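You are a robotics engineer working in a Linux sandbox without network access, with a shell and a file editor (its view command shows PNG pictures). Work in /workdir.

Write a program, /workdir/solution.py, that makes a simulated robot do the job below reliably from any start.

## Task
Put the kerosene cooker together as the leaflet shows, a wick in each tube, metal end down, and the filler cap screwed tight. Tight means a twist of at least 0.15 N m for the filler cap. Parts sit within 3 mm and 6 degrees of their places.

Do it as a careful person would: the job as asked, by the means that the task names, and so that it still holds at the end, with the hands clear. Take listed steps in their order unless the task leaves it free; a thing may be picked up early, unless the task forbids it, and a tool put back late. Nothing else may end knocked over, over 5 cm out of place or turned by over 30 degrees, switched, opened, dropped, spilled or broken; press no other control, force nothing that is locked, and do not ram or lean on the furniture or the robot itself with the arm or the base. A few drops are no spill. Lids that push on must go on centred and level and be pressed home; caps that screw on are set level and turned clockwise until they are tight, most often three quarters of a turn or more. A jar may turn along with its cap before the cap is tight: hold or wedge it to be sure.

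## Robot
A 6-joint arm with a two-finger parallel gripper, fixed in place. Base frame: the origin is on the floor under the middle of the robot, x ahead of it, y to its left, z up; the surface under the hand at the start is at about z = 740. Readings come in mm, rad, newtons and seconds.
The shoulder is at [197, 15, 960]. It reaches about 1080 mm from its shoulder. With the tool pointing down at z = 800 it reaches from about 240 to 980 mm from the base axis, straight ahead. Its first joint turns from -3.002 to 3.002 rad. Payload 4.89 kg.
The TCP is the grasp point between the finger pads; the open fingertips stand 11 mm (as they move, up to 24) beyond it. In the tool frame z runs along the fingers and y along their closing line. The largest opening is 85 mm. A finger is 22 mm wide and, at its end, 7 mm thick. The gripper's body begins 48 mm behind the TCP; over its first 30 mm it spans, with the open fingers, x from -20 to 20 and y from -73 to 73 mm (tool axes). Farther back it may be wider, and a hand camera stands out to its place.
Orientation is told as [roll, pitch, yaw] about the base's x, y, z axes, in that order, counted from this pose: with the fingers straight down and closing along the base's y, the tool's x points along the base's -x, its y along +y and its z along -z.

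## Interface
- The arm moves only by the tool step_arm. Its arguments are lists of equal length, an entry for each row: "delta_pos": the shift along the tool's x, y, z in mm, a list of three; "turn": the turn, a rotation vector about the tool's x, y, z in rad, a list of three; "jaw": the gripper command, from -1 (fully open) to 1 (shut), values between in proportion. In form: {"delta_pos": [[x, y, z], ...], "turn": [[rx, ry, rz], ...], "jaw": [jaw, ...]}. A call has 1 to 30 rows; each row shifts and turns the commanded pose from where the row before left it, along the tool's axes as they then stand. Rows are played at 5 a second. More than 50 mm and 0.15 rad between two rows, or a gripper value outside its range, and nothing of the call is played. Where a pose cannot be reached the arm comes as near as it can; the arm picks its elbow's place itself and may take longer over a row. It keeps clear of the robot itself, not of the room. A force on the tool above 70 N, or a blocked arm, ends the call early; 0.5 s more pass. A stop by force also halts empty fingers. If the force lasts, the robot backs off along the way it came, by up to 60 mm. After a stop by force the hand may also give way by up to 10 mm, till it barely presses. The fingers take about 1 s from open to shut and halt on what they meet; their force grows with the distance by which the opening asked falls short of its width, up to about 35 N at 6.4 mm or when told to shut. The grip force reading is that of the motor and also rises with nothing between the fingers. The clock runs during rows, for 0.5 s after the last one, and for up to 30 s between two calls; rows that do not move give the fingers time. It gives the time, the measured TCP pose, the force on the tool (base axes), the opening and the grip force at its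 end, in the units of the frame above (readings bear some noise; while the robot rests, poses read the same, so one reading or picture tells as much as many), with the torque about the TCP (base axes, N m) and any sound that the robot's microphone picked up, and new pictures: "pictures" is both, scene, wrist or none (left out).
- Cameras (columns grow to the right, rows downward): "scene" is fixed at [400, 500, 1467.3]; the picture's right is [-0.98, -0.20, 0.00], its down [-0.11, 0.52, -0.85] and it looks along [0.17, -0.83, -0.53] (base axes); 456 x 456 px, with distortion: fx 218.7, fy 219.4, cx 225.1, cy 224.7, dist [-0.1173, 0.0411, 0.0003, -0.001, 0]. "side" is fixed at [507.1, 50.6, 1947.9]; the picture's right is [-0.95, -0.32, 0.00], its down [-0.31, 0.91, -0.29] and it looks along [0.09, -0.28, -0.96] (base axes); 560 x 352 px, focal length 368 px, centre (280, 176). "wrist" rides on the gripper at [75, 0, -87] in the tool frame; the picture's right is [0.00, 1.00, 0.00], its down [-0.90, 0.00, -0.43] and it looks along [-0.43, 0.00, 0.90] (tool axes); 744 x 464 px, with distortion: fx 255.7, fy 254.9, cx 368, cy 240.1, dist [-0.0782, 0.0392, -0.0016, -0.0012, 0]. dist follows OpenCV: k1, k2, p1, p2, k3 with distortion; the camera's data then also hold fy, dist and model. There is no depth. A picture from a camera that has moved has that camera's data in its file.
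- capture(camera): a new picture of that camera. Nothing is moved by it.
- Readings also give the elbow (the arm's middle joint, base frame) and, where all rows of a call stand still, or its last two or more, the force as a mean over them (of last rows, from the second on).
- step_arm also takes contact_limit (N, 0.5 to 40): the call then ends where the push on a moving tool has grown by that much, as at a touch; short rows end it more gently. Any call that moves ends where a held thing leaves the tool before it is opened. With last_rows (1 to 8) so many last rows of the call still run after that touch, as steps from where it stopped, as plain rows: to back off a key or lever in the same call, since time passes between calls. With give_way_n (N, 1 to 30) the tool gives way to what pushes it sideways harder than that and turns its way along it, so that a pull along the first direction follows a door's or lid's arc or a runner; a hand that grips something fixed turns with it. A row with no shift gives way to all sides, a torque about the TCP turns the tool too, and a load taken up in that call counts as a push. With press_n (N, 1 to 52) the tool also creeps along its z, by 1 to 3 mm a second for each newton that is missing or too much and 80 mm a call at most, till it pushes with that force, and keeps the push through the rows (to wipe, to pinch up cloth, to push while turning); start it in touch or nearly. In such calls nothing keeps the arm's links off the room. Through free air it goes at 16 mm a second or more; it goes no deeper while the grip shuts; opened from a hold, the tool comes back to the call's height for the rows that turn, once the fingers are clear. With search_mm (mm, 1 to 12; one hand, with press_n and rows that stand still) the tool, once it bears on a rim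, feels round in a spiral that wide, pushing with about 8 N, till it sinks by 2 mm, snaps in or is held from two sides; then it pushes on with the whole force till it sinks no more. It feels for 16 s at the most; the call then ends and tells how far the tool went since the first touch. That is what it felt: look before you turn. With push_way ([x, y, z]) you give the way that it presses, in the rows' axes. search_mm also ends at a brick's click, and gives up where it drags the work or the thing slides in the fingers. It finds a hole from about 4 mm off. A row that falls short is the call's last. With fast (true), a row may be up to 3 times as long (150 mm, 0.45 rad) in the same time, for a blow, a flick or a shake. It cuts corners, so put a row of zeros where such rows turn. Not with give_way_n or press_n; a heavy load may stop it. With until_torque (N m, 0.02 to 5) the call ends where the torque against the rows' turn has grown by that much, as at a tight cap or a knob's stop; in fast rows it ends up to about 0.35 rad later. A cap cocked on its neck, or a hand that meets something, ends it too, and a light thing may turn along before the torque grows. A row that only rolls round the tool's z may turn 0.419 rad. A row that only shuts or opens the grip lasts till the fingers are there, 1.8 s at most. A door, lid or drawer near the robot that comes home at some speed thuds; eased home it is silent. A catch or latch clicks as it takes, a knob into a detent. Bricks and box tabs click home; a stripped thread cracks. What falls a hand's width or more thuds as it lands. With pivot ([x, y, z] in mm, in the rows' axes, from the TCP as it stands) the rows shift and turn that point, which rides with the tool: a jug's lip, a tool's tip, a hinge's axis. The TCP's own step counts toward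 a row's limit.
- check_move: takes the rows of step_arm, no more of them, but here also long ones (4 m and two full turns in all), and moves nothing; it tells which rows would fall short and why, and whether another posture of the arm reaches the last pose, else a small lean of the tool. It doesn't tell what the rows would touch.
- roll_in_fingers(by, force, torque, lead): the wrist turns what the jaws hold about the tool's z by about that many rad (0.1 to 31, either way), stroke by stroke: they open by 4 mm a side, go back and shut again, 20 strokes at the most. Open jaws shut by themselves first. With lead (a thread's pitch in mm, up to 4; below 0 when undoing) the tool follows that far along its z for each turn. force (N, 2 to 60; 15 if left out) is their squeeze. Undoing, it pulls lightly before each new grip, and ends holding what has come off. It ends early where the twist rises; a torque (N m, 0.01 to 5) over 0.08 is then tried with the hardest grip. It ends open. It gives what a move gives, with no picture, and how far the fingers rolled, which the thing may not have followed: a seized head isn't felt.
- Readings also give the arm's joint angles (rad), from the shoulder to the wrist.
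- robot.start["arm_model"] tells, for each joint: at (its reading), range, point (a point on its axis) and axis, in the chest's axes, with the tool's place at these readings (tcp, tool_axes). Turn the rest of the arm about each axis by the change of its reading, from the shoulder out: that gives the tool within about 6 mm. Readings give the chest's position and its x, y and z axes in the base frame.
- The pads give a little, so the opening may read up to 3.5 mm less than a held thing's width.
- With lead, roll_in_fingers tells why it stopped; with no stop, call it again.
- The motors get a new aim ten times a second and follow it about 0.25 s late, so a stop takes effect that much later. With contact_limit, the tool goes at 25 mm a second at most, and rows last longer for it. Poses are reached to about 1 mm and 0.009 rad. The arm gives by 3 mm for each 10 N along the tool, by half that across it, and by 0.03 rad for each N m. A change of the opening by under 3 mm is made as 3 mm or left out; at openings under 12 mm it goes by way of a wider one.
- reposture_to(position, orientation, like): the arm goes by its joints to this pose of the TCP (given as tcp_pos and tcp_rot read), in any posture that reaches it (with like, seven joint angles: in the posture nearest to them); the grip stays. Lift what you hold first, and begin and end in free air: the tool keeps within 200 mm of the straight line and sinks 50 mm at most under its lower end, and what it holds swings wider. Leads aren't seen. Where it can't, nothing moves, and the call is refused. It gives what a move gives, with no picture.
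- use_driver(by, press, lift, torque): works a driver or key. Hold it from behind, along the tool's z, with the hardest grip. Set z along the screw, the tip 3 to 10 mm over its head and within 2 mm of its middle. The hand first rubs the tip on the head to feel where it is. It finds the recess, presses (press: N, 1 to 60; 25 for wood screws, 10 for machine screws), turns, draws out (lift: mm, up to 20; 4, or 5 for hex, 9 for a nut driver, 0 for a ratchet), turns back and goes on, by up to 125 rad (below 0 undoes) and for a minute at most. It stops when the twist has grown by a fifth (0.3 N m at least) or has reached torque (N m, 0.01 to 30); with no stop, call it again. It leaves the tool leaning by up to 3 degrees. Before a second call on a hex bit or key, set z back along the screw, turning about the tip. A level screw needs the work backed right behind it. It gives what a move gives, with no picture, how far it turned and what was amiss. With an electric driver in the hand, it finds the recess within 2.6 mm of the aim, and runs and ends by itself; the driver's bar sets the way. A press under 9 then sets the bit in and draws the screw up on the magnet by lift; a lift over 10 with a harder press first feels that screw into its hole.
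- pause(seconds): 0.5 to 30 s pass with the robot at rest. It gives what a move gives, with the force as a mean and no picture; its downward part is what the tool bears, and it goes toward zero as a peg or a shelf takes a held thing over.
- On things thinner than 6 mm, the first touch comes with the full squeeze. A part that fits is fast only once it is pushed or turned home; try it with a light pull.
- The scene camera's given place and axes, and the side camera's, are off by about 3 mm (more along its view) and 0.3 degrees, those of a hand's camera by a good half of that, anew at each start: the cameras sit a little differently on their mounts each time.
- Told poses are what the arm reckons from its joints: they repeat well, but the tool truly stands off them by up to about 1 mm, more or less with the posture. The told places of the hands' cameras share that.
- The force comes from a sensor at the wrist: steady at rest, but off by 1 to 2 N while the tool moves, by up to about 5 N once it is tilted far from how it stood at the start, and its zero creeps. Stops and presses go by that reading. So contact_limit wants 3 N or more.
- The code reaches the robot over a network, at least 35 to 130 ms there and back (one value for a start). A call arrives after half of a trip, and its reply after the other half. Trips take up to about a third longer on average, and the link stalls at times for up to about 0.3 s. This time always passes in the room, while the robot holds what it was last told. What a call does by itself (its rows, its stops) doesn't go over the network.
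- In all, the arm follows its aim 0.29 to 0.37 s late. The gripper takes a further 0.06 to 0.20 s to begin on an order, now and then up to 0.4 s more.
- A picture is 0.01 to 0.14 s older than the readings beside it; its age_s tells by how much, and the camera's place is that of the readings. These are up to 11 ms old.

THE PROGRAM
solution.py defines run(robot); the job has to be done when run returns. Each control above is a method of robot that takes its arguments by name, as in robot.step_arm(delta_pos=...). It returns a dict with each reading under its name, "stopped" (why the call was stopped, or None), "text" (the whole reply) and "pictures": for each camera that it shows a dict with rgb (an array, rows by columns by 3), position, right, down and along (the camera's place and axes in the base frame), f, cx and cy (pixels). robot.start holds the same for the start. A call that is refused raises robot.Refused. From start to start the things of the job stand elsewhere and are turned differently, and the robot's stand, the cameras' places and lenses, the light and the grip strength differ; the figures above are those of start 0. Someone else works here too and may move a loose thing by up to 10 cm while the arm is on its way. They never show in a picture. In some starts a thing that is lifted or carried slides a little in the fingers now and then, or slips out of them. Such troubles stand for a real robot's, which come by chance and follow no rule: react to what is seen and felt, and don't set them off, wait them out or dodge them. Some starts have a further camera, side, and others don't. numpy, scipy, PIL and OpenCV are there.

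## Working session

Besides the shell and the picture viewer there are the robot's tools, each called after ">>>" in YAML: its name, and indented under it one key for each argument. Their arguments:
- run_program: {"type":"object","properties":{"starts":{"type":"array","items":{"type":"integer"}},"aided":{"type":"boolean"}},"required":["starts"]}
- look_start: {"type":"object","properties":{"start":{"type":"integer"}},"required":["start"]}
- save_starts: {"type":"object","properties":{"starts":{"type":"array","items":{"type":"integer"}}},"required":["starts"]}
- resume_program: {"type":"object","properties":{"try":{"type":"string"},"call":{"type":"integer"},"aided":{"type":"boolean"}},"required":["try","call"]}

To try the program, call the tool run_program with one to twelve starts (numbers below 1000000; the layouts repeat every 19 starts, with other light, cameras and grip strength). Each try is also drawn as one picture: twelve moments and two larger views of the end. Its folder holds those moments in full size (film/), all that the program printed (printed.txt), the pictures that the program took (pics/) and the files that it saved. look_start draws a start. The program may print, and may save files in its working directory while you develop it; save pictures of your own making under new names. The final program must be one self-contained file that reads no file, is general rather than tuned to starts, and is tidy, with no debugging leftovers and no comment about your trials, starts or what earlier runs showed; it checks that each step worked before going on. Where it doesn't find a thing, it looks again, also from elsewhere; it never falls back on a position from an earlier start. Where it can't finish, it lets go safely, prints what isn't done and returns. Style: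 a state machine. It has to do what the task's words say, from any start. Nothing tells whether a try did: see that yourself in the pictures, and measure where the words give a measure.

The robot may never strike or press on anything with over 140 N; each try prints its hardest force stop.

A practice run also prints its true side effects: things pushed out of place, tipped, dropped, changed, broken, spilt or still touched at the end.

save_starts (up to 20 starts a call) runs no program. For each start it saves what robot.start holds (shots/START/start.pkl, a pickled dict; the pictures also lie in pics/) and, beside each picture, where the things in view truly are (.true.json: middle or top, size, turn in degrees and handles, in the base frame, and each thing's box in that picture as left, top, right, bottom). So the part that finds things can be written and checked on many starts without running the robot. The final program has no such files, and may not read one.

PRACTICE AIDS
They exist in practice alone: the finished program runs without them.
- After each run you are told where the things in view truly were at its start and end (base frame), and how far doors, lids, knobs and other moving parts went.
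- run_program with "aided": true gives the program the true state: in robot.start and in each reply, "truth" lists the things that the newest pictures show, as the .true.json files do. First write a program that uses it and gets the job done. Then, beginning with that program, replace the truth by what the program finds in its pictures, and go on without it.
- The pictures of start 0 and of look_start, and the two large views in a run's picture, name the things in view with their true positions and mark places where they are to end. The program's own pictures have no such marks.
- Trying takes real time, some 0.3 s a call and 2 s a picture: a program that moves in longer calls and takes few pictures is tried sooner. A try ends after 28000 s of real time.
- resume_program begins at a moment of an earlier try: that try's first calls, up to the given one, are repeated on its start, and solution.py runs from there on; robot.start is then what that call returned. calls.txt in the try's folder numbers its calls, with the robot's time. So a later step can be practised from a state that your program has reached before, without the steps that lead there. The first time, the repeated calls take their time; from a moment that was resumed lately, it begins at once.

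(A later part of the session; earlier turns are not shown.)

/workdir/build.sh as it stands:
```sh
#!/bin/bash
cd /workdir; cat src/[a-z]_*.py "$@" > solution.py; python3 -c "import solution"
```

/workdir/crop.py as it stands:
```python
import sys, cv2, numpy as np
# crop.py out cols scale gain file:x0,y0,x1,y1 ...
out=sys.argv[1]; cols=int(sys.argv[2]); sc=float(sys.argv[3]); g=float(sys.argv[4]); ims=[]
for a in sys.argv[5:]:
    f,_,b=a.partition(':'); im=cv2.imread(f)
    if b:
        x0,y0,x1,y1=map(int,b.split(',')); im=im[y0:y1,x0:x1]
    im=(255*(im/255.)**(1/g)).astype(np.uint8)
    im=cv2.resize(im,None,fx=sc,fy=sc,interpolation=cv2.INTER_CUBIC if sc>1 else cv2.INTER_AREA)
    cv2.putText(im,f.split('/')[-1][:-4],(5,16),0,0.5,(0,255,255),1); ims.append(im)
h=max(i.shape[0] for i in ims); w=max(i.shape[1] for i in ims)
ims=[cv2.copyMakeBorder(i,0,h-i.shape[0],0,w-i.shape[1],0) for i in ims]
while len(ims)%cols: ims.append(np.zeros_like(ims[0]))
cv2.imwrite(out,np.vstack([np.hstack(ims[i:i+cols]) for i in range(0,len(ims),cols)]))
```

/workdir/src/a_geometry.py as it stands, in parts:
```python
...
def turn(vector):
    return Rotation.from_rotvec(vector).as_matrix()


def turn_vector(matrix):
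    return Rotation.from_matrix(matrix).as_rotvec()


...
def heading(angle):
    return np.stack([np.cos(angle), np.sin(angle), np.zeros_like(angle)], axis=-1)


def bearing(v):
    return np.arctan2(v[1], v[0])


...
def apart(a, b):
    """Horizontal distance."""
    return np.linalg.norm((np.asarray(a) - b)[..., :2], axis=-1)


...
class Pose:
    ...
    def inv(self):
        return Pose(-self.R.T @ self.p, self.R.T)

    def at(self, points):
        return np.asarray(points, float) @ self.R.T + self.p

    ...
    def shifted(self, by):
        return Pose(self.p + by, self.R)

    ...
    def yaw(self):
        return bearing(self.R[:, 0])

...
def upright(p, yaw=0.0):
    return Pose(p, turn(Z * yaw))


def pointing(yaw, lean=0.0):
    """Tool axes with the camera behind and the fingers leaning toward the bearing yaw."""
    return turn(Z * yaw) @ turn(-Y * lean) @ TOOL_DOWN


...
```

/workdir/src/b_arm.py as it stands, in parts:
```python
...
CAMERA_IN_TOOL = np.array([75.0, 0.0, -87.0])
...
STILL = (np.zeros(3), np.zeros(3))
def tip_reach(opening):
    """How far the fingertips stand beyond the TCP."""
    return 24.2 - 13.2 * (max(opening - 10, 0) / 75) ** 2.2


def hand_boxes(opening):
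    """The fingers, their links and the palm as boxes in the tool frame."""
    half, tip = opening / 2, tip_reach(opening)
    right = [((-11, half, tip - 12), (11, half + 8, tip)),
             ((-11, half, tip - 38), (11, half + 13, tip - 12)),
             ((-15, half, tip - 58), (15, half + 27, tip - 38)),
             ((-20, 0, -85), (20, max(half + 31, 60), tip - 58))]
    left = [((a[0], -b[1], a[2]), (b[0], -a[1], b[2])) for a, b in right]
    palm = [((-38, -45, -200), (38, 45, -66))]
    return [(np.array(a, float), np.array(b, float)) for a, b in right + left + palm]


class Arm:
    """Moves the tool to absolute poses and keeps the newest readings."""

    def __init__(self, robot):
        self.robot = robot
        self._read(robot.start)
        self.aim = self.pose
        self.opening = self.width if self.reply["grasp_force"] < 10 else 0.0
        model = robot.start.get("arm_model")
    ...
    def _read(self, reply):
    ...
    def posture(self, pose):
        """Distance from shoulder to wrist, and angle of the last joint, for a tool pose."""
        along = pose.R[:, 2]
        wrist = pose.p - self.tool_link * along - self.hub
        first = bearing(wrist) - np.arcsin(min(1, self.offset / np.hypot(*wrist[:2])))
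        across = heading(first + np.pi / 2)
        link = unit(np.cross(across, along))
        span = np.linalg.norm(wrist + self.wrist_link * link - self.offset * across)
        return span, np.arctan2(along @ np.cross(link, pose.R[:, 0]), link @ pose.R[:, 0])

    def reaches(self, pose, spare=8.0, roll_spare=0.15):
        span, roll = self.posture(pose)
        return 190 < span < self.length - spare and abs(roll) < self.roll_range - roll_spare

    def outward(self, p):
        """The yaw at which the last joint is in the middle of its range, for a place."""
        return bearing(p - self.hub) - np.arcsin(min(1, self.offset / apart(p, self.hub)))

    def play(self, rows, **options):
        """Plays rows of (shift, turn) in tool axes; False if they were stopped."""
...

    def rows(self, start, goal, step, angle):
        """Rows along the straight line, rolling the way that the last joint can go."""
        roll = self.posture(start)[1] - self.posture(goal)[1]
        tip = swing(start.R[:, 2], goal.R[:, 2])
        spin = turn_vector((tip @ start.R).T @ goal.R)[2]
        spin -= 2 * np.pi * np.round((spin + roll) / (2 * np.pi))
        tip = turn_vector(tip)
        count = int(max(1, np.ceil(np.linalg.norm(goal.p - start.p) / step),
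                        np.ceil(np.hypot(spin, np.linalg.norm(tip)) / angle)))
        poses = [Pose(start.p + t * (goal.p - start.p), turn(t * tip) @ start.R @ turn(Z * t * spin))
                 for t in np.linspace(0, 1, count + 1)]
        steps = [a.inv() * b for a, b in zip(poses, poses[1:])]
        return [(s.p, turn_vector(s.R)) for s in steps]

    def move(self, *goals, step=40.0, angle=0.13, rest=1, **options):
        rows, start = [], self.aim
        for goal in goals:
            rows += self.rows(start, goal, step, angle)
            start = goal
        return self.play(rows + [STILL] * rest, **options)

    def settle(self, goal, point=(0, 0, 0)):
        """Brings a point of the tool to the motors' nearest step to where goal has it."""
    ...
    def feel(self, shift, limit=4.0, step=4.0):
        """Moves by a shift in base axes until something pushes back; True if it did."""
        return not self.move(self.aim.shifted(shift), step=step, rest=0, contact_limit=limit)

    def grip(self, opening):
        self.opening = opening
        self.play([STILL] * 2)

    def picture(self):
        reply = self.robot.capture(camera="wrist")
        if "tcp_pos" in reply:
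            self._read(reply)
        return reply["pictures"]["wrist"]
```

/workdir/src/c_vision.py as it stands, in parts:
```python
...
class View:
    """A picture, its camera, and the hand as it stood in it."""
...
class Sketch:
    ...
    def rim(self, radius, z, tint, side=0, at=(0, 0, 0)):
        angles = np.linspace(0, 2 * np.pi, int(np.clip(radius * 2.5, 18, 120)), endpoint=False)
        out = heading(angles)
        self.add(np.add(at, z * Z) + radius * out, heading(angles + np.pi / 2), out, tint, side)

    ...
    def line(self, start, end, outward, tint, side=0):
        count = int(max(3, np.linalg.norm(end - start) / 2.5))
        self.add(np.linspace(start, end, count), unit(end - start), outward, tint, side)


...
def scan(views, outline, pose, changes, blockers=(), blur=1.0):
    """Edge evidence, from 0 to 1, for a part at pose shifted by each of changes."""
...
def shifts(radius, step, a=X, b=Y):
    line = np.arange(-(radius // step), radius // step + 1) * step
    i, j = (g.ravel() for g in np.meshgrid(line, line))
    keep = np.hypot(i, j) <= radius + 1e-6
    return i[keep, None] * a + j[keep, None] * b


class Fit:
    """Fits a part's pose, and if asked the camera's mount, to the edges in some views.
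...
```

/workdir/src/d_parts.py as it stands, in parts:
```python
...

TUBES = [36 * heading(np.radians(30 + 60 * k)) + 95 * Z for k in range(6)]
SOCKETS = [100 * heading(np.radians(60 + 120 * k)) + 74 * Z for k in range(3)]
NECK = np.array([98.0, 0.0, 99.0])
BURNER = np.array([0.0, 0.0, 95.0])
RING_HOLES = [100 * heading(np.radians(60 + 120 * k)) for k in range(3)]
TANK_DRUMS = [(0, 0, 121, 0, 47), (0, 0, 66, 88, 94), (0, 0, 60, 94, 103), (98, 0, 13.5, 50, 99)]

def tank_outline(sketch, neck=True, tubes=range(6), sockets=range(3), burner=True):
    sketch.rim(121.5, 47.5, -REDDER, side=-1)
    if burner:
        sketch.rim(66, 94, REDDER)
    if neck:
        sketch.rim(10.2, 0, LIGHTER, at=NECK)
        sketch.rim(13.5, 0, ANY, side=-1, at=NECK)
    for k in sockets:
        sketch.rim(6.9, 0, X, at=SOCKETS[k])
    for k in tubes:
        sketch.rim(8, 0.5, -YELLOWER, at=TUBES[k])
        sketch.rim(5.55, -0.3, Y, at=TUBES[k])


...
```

```bash
cd /workdir; head -34 runs/007_start17/printed.txt | cut -c1-220
```

```text
dict_keys(['stopped', 'text', 'taken', 'truth', 'pictures'])
calib [ 620.68 -259.17  739.93] 137.6481805670378 true [ 622. -260.  740.] 138.00000000000003 mount [-1.03 -2.31 -1.35] [-4.57 -1.09 -0.01] 0.8902836237322512
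   single [-0.08  0.04 -0.48] 0.09 0.93
   single [-0.2   0.06 -0.35] -0.05 0.88
   single [ 0.25 -0.02  0.  ] -0.02 0.89
   single [-0.05 -0.11 -0.01] -0.0 0.91
   single [-0.01  0.1   0.25] -0.02 0.9
6
locate fuel strainer [514.48 -53.43 739.69] -38.0 true [515. -55. 740.] q 0.84 50
 down p [514.2 -53.8 788.3] F [-0.8 -0.6  1.7] T [ 0.06 -0.05  0.01] w 40.3 0.2 t 34.4 stopped in row 8: the force on the tool changed by as much as was asked; the commanded pos 
 shut p [514.6 -53.7 789.6] F [ 0.6 -0.3  3.9] T [ 0.19 -0.08  0.01] w 25.5 35.6 t 36.0  
 tank [-0.09  0.31  0.22] -0.01 0.65 162
 hover p [ 548.8 -193.1  893.6] F [-0.2 -0.4  0.2] T [ 0.04 -0.01  0.03] w 25.5 35.6 t 40.3  
 in p [ 548.3 -192.9  863.6] F [-0.5 -0.3  1.5] T [-0.02 -0.09  0.01] w 25.5 35.1 t 42.8 stopped in row 9: the force on the tool changed by as much as was asked; the commanded pos 
  part z [-72.34  66.16  73.53]
   truth fuel strainer [549.0, -194.0, 828.0] 54.0 0 [814.0, 843.0]
locate filler cap [ 504.59 -126.23  739.77] -134.0 true [ 505. -127.  740.] q 0.53 43
 down p [ 504.4 -126.4  766.3] F [-0.1 -0.2  0.6] T [-0.02 -0.02  0.03] w 50.3 0.1 t 52.4  
 shut p [ 504.4 -126.4  766.3] F [-0.2 -0.3  0.8] T [ 0.03 -0.01  0.03] w 34.8 35.6 t 54.1  
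 tank [ 0.06  0.05 -0.07] -0.03 0.73 349
 hover p [ 548.3 -193.   870.6] F [-0.4 -0.4  0.6] T [ 0.02 -0.04  0.04] w 34.8 35.9 t 61.9  
 on p [ 548.2 -193.   869.1] F [ 0.  -0.9 -0.4] T [ 0.   -0.05  0.  ] w 34.8 35.7 t 63.0 stopped in row 3: the force on the tool changed by as much as was asked; the commanded pos 
  part z [-72.75  66.08 102.7 ]
   truth filler cap [548.0, -192.0, 851.0] 119.0 0 [843.0, 860.0]
 turn 0 p [ 548.7 -193.8  864.7] F [ 0.4 -3.9  0.2] T [-0.1  -0.08  0.01] w 34.8 35.7 t 64.8  
 turn 1 p [ 548.6 -193.9  861.6] F [-0.3 -4.1  5.2] T [ 0.04 -0.01  0.03] w 34.8 35.7 t 66.3  
 turn 2 p [ 548.5 -193.8  861.4] F [-2.  -2.4  3.7] T [0.   0.01 0.01] w 34.8 35.6 t 67.8  
 turn 3 p [ 548.5 -193.6  861.2] F [-0.3  0.   3.6] T [-0.01  0.    0.03] w 34.8 36.0 t 69.2  
 turn 4 p [ 548.6 -193.4  861.1] F [-0.4 -0.8  3.7] T [0.07 0.   0.02] w 34.8 35.6 t 70.8  
 turn 5 p [ 548.7 -193.2  860.7] F [-0.4 -0.6  6.2] T [0.12 0.08 0.01] w 34.8 36.1 t 72.2  
 turn 6 p [ 548.9 -193.2  860.5] F [-0.6 -0.4  6. ] T [0.04 0.01 0.04] w 34.8 35.6 t 73.7  
 turn 7 p [ 549.1 -193.3  860.3] F [ 0.2 -0.9  3.1] T [-0.02  0.    0.05] w 34.8 35.9 t 75.2  
 turn 8 p [ 549.3 -193.3  860.2] F [ 2.3 -2.3  2.7] T [-0.15 -0.13  0.05] w 34.8 36.0 t 76.7  
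 turn 9 p [ 549.3 -193.5  860.1] F [ 2.  -2.1  6.1] T [0.02 0.01 0.04] w 34.8 36.1 t 78.3  
```

```bash
cd /workdir; sed -n 12,50p runs/007_start17/calls.txt | tr '\n' ';'; P=runs/007_start17/pics; F=($P/*wrist.png); echo ${#F[@]}; B=180,40,560,400; python3 crop.py pics/m2.png 4 1.2 1.3 ${F[8]}:$B ${F[9]}:$B ${F[10]}:$B ${F[11]}:$B ${F[12]}:$B ${F[13]}:$B ${F[14]}:$B ${F[15]}:$B
```

```text
12 24.1 s step_arm;13 24.1 s capture;14 26.6 s step_arm;15 26.7 s capture;16 28.6 s step_arm;17 29.7 s step_arm;18 30.8 s step_arm;19 31.9 s step_arm;20 34.4 s step_arm;21 36.0 s step_arm;22 39.2 s step_arm;23 39.2 s capture;24 40.3 s step_arm;25 42.8 s step_arm;26 43.9 s step_arm;27 45.4 s step_arm;28 46.5 s step_arm;29 46.6 s capture;30 48.5 s step_arm;31 48.6 s capture;32 50.1 s step_arm;33 52.4 s step_arm;34 54.1 s step_arm;35 60.8 s step_arm;36 60.8 s capture;37 61.9 s step_arm;38 63.0 s step_arm;39 63.1 s capture;40 64.8 s step_arm;41 66.3 s step_arm;42 67.8 s step_arm;43 69.2 s step_arm;44 70.8 s step_arm;45 72.2 s step_arm;46 73.7 s step_arm;47 75.2 s step_arm;48 76.7 s step_arm;49 78.3 s step_arm;50 78.4 s capture;22
```

View /workdir/pics/m2.png

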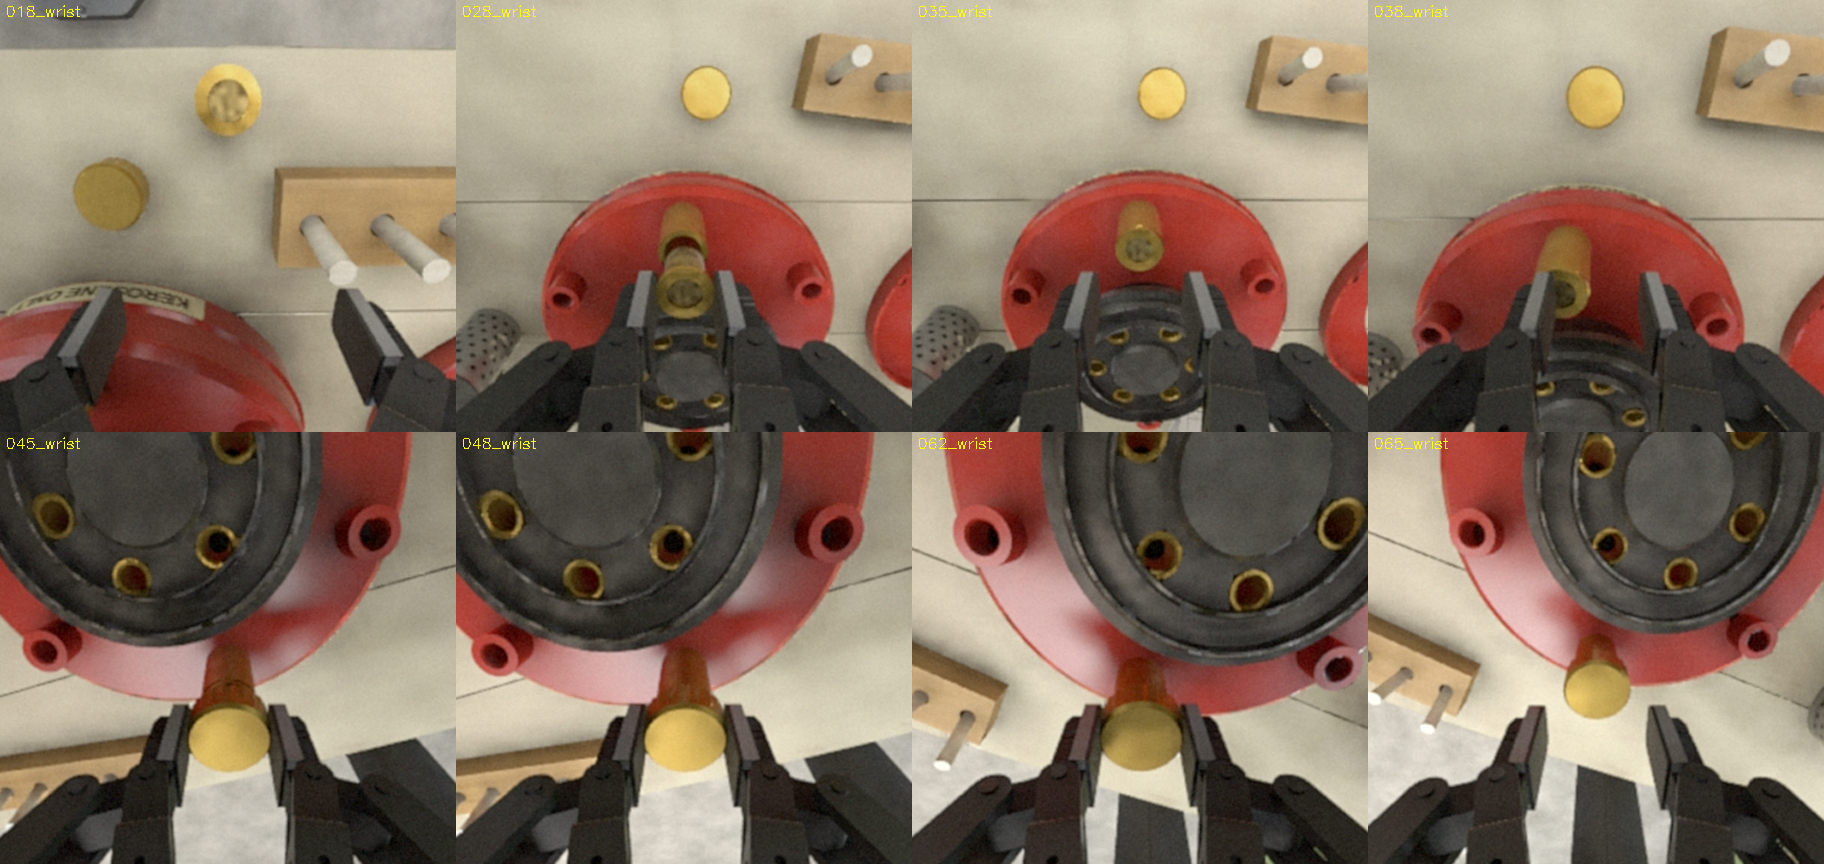

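```bash
cd /workdir
python3 - <<'E'
import re
s=open('src/b_arm.py').read()
s=s.replace("""((-15, half, tip - 58), (15, half + 27, tip - 38)),
             ((-20, 0, -85), (20, max(half + 31, 60), tip - 58))]""","""((-15, half, tip - 58), (15, half + 31, tip - 38)),
             ((-20, 0, -85), (20, max(half + 31, 62), tip - 58))]""")
s=s.replace('''class Arm:''','''def hand_points(opening):
    """Points on the hand and its camera, in the tool frame."""
    camera = (np.array([40.0, -32, -125]), np.array([100.0, 32, -70]))
    clouds = []
    for low, high in hand_boxes(opening) + [camera]:
        low = np.maximum(low, [-999, -999, -130])
        axes = [np.linspace(a, b, int((b - a) / 11) + 2) for a, b in zip(low, high)]
        cloud = np.stack(np.meshgrid(*axes), -1).reshape(-1, 3)
        clouds.append(cloud[np.isclose(cloud, low).any(1) | np.isclose(cloud, high).any(1)])
    return np.vstack(clouds)


class Arm:''')
s=s.replace('''        span = np.linalg.norm(wrist + self.wrist_link * link - self.offset * across)
        return span, np.arctan2(along @ np.cross(link, pose.R[:, 0]), link @ pose.R[:, 0])
''','''        span = wrist + self.wrist_link * link - self.offset * across
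        roll = np.arctan2(along @ np.cross(link, pose.R[:, 0]), link @ pose.R[:, 0])
        return np.linalg.norm(span), roll, [self.hub + span + k * across for k in (-25, 30, 85, 134)]
''').replace("span, roll = self.posture(pose)","span, roll, _ = self.posture(pose)")
s=s.replace('''    def rows(self, start, goal, step, angle):
        """Rows along the straight line, rolling the way that the last joint can go."""''','''    def line(self, start, goal, step=40.0, angle=0.13):
        """Poses along the straight line, rolling the way that the last joint can go."""''')
s=s.replace('''        poses = [Pose(start.p + t * (goal.p - start.p), turn(t * tip) @ start.R @ turn(Z * t * spin))
                 for t in np.linspace(0, 1, count + 1)]
        steps = [a.inv() * b for a, b in zip(poses, poses[1:])]
        return [(s.p, turn_vector(s.R)) for s in steps]
''','''        return [Pose(start.p + t * (goal.p - start.p), turn(t * tip) @ start.R @ turn(Z * t * spin))
                for t in np.linspace(0, 1, count + 1)[1:]]
''').replace('''        rows, start = [], self.aim
        for goal in goals:
            rows += self.rows(start, goal, step, angle)
            start = goal
        return self.play(rows + [STILL] * rest, **options)
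''','''        poses = [self.aim]
        for goal in goals:
            poses += self.line(poses[-1], goal, step, angle)
        steps = [a.inv() * b for a, b in zip(poses, poses[1:])]
        return self.play([(s.p, turn_vector(s.R)) for s in steps] + [STILL] * rest, **options)
''').replace('''        reply = self.robot.capture(camera="wrist")
        if "tcp_pos" in reply:
            self._read(reply)
        return reply["pictures"]["wrist"]
''','''        return self.robot.capture(camera="wrist")["pictures"]["wrist"]
''')
open('src/b_arm.py','w').write(s)
s=open('src/d_parts.py').read()
s=s.replace("+ 95 * Z for","+ 96 * Z for").replace("+ 74 * Z for","+ 75 * Z for").replace("[98.0, 0.0, 99.0]","[98.0, 0.0, 100.0]").replace("[0.0, 0.0, 95.0]","[0.0, 0.0, 96.0]").replace("sketch.rim(121.5, 47.5","sketch.rim(121.5, 48.5").replace("sketch.rim(66, 94,","sketch.rim(66, 95,").replace("(0, 0, 66, 88, 94), (0, 0, 60, 94, 103), (98, 0, 13.5, 50, 99)","(0, 0, 66, 89, 95), (0, 0, 60, 95, 103), (98, 0, 13.5, 50, 100)")
open('src/d_parts.py','w').write(s)
E
cat > dev_exp.py <<'E'
import pickle, os
np.set_printoptions(precision=2, suppress=True, linewidth=160)
def clearance(points, drums):
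    d = np.array(drums, float)
    side = np.linalg.norm(points[:, None, :2] - d[:, :2], axis=-1) - d[:, 2]; up = points[:, None, 2] - d[:, 3]
    return np.where((side > 0) & (up > 0), np.hypot(side, up), np.maximum(side, up)).min()
class Exp:
    def __init__(s, robot):
        s.robot = robot; s.a = Arm(robot); s.mount = Pose(); s.truth = {}; s.note(robot.start); s.table = 740.0; s.below = 25
    def note(s, r):
        got = {}
        for t in r.get('truth', []): got.setdefault(t['name'], []).append(t)
        for k, v in got.items():
            if len(v) >= len(s.truth.get(k, [])): s.truth[k] = v
        return got
    def drums(s, skip):
        out = []
        for k, v in s.truth.items():
            for t in v:
                if 'holder' in k or k == 'leaflet' or apart(t['centre'], skip) < 3: continue
                c = t['centre']
                if k == 'stove tank': out += [(c[0], c[1], 122, 795), (c[0], c[1], 66, 843), (*s.tank.at(NECK)[:2], 18, 851)]
                else: out.append((c[0], c[1], t['size'][0] / 2 if k != 'stove leg' else 7, t['foot_top_z'][1]))
        return out
    def best(s, make, opening, skip):
        a = s.a; H = hand_points(opening); D = s.drums(skip); out = []
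        for r in np.radians(np.arange(-150, 151, 10)):
            y = a.outward(skip) + r; P = make(y)
            if all(a.reaches(p) for p in P): out.append((min(25, *[clearance(p.at(H), D) for p in P]) - abs(r), y, r))
        print(' best', np.array(max(out))); return max(out)[1]
    def look(s):
        r = s.robot.capture(camera='wrist'); s.seen = s.note(r)
        return View(r['pictures']['wrist'], s.mount, s.a.pose, s.a.width)
    def true(s, name, i=0):
        t = s.truth[name][i]; return upright([t['centre'][0], t['centre'][1], t['foot_top_z'][0]], np.radians(t['yaw'] - 90))
    def say(s, tag):
        a = s.a; print(tag, 'p', a.pose.p, 'F', a.force, 'T', a.torque, 'w', a.width, a.reply['grasp_force'], 't', a.reply['time_s'], (a.stopped or '')[:60], a.reply.get('sound', ''))
    def tell(s, *names):
        for n in names:
            for t in s.seen.get(n, []):
                if n == 'stove wick' and t['centre'][2] < 790 and t['tilt'] == 0: continue
                print('   truth', n, t['centre'], t['yaw'], t['tilt'], t['foot_top_z'])
    def inward(s, p):
        while s.a.posture(p)[0] > 809: p = p.shifted(-5 * heading(bearing(p.p - s.a.hub)))
        return p
    def travel(s, goal, z=1000):
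        a = s.a; up = Pose([*a.aim.p[:2], max(z, a.aim.p[2])], a.aim.R); over = Pose([*goal.p[:2], max(z, goal.p[2])], goal.R)
        if not a.move(s.inward(up), s.inward(over), goal): s.say('TRAVEL STOP')
    def calibrate(s):
        a = s.a; tank = s.true('stove tank'); views = []; y0 = a.outward(tank.p)
        for z, yaws in ((1010, (1.57, -1.57)), (910, (-1.7, 0, 1.7))):
            for y in yaws:
                a.move(Pose([*tank.p[:2], z], pointing(y0 + y)), rest=2); views.append(s.look())
        ch = shifts(6, 1); tank = tank.shifted(ch[scan(views, tank_outline, tank, ch).argmax()])
        f = Fit(views, tank_outline, tank, (5, 5, 1, .002, .002, .05), [(tank, TANK_DRUMS[1:2] + TANK_DRUMS[3:])], (6, 4, 3, 2, 1.5, 1.5), Pose(), (2, 2, 2, .004, .004, .004))
        s.mount = f.mount; s.tank = upright(f.pose.p, f.pose.yaw)
        print('calib', f.pose.p, np.degrees(f.pose.yaw), 'true', s.true('stove tank').p, np.degrees(s.true('stove tank').yaw), 'mount', f.mount.p, 1e3 * turn_vector(f.mount.R), f.quality)
    def lookpose(s, g, top, yaw, height=40):
        R = pointing(yaw); return s.inward(Pose(g.p + (top + height) * Z - R @ (CAMERA_IN_TOOL * [1, 1, 0]), R))
    def locate(s, name, outline, goal, g, yawslack=1e-6, z=950):
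        a = s.a; g0 = g
        s.travel(goal, z); v = s.look()
        ch = shifts(6, .7); g = g.shifted(ch[scan([v], outline, g, ch).argmax()])
        f = Fit([v], outline, g, (3, 3, .5, 1e-6, 1e-6, yawslack), reaches=(3, 2, 1.5))
        print('locate', name, f.pose.p, np.degrees(f.pose.yaw).round(1), 'true', g0.p, np.degrees(g0.yaw).round(), 'q', round(f.quality, 2), f.count); return f.pose
    def tips(s, tips, R, width): return Pose(tips - R[:, 2] * tip_reach(width), R)
    def pick(s, goal, opening, above=30):
        a = s.a; a.opening = opening
        a.move(s.inward(goal.shifted(max(above, a.aim.p[2] - goal.p[2]) * Z)), goal.shifted(above * Z)); a.settle(goal.shifted(above * Z)); a.feel(-above * Z, 5); s.say(' down'); print('   err', a.pose.p - goal.p)
        a.grip(0); s.say(' shut')
    def retank(s, outline=tank_outline, blockers=(), v=None):
        v = v or s.look(); f = Fit([v], outline, s.tank, (2, 2, 1, 1e-6, 1e-6, .02), [(s.tank, TANK_DRUMS[1:2] + TANK_DRUMS[3:])] + list(blockers))
        print(' tank', f.pose.p - s.tank.p, np.degrees(f.pose.yaw - s.tank.yaw).round(2), round(f.quality, 2), f.count); return f.pose
    def save(s, tag):
        pickle.dump({k: v for k, v in s.__dict__.items() if k in ('truth', 'table')} | dict(mount=(s.mount.p, s.mount.R), tank=(s.tank.p, s.tank.R)), open(tag + '.pkl', 'wb'))
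    def load(s, path):
        d = pickle.load(open(path, 'rb')); s.truth = d['truth']; s.mount = Pose(*d['mount']); s.tank = Pose(*d['tank'])
    def bring(s, held, target, z=950, lift=10):
        a = s.a; goal = target.shifted(lift * Z) * held.inv(); s.travel(goal, z); s.say(' brought'); return goal
    def simple(s, name, outline, top, tipz, opening, width, g=None, above=30):
        g = g or s.true(name); grasp = lambda y, p: s.tips(p.p + tipz * Z, pointing(y), width)
        y = s.best(lambda y: [s.lookpose(g, top, y), grasp(y, g)], opening, g.p); s.a.opening = opening
        p = s.locate(name, outline, s.lookpose(g, top, y), g); s.pick(grasp(y, p), opening, above)
        return p, s.a.pose.inv() * p, y
    def strainer(s):
        a = s.a; p, held, y = s.simple('fuel strainer', strainer_outline, 29, 23, 40, 26)
        s.bring(held, upright(s.tank.at(NECK), p.yaw)); t = s.retank()
        goal = upright(t.at(NECK) + 5 * Z, p.yaw) * held.inv(); a.move(goal); a.settle(goal, held.p); s.say(' hover')
        a.feel(-35 * Z); s.say(' in'); print('  part z', (a.pose * held).p - t.at(NECK))
        a.move(a.aim.shifted(Z)); a.grip(36); a.move(a.aim.shifted(40 * Z)); s.look(); s.tell('fuel strainer')
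    def cap(s):
        a = s.a; p, held, yaw = s.simple('filler cap', cap_outline, 17, 5, 50, 35)
        dy = a.outward(s.tank.at(NECK)) + 2.7 - yaw
        s.bring(held, upright(s.tank.at(NECK), p.yaw + dy), lift=12); t = s.retank(lambda k: tank_outline(k, neck=False))
        goal = upright(t.at(NECK) + 7 * Z, p.yaw + dy) * held.inv(); a.move(goal); a.settle(goal, held.p); s.say(' hover')
        a.feel(-25 * Z); s.say(' on'); print('  part z', (a.pose * held).p - t.at(NECK))
        a.play([STILL] * 3, press_n=8, search_mm=2); s.say(' searched'); print(a.reply['text'][-300:]); print('  part z', (a.pose * held).p - t.at(NECK))
        for stroke in range(4):
            for i in range(5):
                ok = a.play([(np.zeros(3), Z * .27)] * 4, press_n=5, until_torque=.25); s.say(' turn %d' % i)
                if not ok: break
            if not ok: break
            a.grip(43); a.move(Pose(a.aim.p + Z, pointing(a.outward(a.aim.p) + 2.7))); a.grip(0); s.say(' regrip')
        print(a.reply['text']); s.look(); s.tell('filler cap', 'stove tank')
        a.grip(43); a.move(a.aim.shifted(40 * Z)); s.look(); s.tell('filler cap')
    def wick(s, g, k):
        a = s.a; p, held, y = s.simple('stove wick', wick_outline, 62, 52, 24, 10, g, 20)
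        s.bring(held, upright(s.tank.at(TUBES[k]), p.yaw), 945, 15); t = s.retank(lambda o: tank_outline(o, neck=False, tubes=range(k + 1, 6)))
        goal = upright(t.at(TUBES[k]) + 5 * Z, p.yaw) * held.inv(); a.move(goal); a.settle(goal, held.p); s.say(' hover')
        a.feel(-50 * Z); s.say(' in'); print('  part z', (a.pose * held).p - t.at(TUBES[k]))
        a.move(a.aim.shifted(Z)); a.grip(18); a.move(a.aim.shifted(40 * Z)); s.look(); s.tell('stove wick')
def run(robot):
    e = Exp(robot); a = e.a
    e.calibrate(); e.save('calib')
    a.move(Pose([650, -150, 1000], pointing(-.78))); e.look()
    wicks = [e.true('stove wick', i) for i in range(len(e.truth['stove wick']))]; print(len(wicks))
    e.strainer(); e.cap()
    for k in range(6): e.wick(wicks[k], k)
    e.save('wicks')
E
./build.sh dev_exp.py
```

```text
(no output)
```

>>> run_program:
  starts: [17]
  aided: true

```text
start 17: the program ran to its end; ended at 281 s after 163 calls; force stops 0; side effects: none; picture: runs/008_start17/film.png
truly, at the start (base frame, mm): stove tank middle [622.0, -260.0, 791.0], turned -132.0 degrees; stove wick middle [653.0, 8.0, 777.0], turned -134.0 degrees; stove wick middle [629.0, -16.0, 777.0], turned -134.0 degrees; stove wick middle [605.0, -41.0, 777.0], turned -134.0 degrees; stove wick middle [582.0, -65.0, 777.0], turned -134.0 degrees; inner burner sleeve middle [511.0, -440.0, 782.0], turned -142.0 degrees; outer burner sleeve middle [377.0, -401.0, 780.0], turned 4.0 degrees; heat shield middle [294.0, -546.0, 785.0], turned -128.0 degrees; stove leg middle [784.0, 177.0, 828.0], turned -133.0 degrees; stove leg middle [753.0, 145.0, 828.0], turned -133.0 degrees; stove leg middle [723.0, 112.0, 828.0], turned -133.0 degrees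; top ring middle [850.0, -59.0, 749.0], turned -124.0 degrees; pot grate middle [556.0, -637.0, 754.0], turned 152.0 degrees; fuel strainer middle [515.0, -55.0, 754.0], turned 52.0 degrees; filler cap middle [505.0, -127.0, 748.0], turned -44.0 degrees; leg holder middle [753.0, 145.0, 754.0], turned -43.0 degrees
truly, at the end (base frame, mm): stove tank middle [621.0, -260.0, 791.0], turned -132.0 degrees; stove wick middle [586.0, -252.0, 826.0], turned -136.0 degrees; stove wick middle [596.0, -287.0, 826.0], turned -131.0 degrees; stove wick middle [632.0, -294.0, 826.0], turned -127.0 degrees; stove wick middle [645.0, -233.0, 826.0], turned -152.0 degrees; stove wick middle [610.0, -226.0, 826.0], turned -132.0 degrees; inner burner sleeve middle [511.0, -440.0, 782.0], turned -142.0 degrees; outer burner sleeve middle [377.0, -401.0, 780.0], turned 4.0 degrees; heat shield middle [294.0, -546.0, 785.0], turned -128.0 degrees; stove leg middle [784.0, 177.0, 828.0], turned -133.0 degrees; stove leg middle [753.0, 145.0, 828.0], turned -133.0 degrees; stove leg middle [702.0, 111.0, 829.0], turned -135.0 degrees; top ring middle [850.0, -59.0, 749.0], turned -124.0 degrees; pot grate middle [556.0, -637.0, 754.0], turned 152.0 degrees; filler cap middle [548.0, -194.0, 839.0], turned -19.0 degrees; wick holder middle [641.0, -4.0, 753.0], turned -134.0 degrees
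10.0 35.9 t 234.5 stopped in row 13: the force on the tool changed by as much  
  part z [  0.87  -0.4  -40.99]
   truth stove wick [586.0, -252.0, 826.0] -136.0 0 [795.0, 857.0]
   truth stove wick [596.0, -287.0, 826.0] -131.0 0 [795.0, 857.0]
   truth stove wick [632.0, -294.0, 826.0] -127.0 0 [795.0, 857.0]
   truth stove wick [657.0, -268.0, 826.0] -134.0 0 [795.0, 857.0]
 best [17.94  0.72  1.05]
locate stove wick [604.43 -39.93 745.98] 136.0 true [605. -41. 746.] 136.0 q 1.0 18
 down p [603.6 -39.5 823.1] F [ 0.1 -0.6  0.4] T [0.09 0.01 0.  ] w 23.7 0.0 t 244.5  
   err [-0.83  0.43  0.92]
 shut p [603.6 -39.5 823. ] F [ 0.2 -0.7  0.6] T [0.09 0.02 0.  ] w 10.0 35.8 t 246.2  
 brought p [ 643.6 -231.9  927.9] F [ 0.5 -0.1  0.7] T [ 0.01  0.08 -0.01] w 10.0 35.4 t 249.1  
 tank [-0.75  0.57 -0.11] 0.21 0.88 296
 hover p [ 642.8 -231.   918.1] F [-0.2 -0.7  0.6] T [ 0.08 -0.02  0.  ] w 10.0 35.8 t 250.2  
 in p [ 643.  -231.4  899.1] F [ 1.  -1.1  0.1] T [0.04 0.05 0.02] w 10.0 35.5 t 252.2 stopped in row 7: the force on the tool changed by as much a 
  part z [  0.25  -0.29 -13.51]
   truth stove wick [586.0, -252.0, 826.0] -136.0 0 [795.0, 857.0]
   truth stove wick [596.0, -287.0, 826.0] -131.0 0 [795.0, 857.0]
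   truth stove wick [632.0, -294.0, 826.0] -127.0 0 [795.0, 857.0]
   truth stove wick [657.0, -268.0, 826.0] -134.0 0 [795.0, 857.0]
   truth stove wick [645.0, -233.0, 826.0] -152.0 0 [795.0, 857.0]
 best [25.   -0.38  0.  ]
locate stove wick [580.7  -63.77 745.98] 136.0 true [582. -65. 746.] 136.0 q 1.0 18
 down p [580.7 -63.2 822.1] F [ 0.2 -0.6  0.5] T [0.07 0.03 0.02] w 23.7 0.1 t 265.0  
   err [-0.    0.57 -0.08]
 shut p [580.7 -63.2 822.1] F [ 0.3 -0.6  0.6] T [0.07 0.05 0.02] w 10.0 35.6 t 266.4  
 brought p [ 608.2 -223.9  927.5] F [0.4 0.  0.7] T [-0.03  0.07  0.  ] w 10.0 36.1 t 269.4  
 tank [-0.67  0.55 -0.04] 0.22 0.91 215
 hover p [ 608.8 -223.   917.1] F [-0.1 -0.1  0.1] T [ 0.02  0.02 -0.01] w 10.0 36.1 t 273.8  
 in p [ 608.6 -224.2  871.1] F [ 0.1 -0.7  0.9] T [ 0.02  0.   -0.01] w 10.0 35.3 t 277.2 stopped in row 13: the force on the tool changed by as much  
  part z [ -0.07  -0.66 -40.7 ]
   truth stove wick [586.0, -252.0, 826.0] -136.0 0 [795.0, 857.0]
   truth stove wick [596.0, -287.0, 826.0] -131.0 0 [795.0, 857.0]
   truth stove wick [632.0, -294.0, 826.0] -127.0 0 [795.0, 857.0]
   truth stove wick [645.0, -233.0, 826.0] -152.0 0 [795.0, 857.0]
   truth stove wick [610.0, -226.0, 826.0] -132.0 0 [795.0, 857.0]
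```

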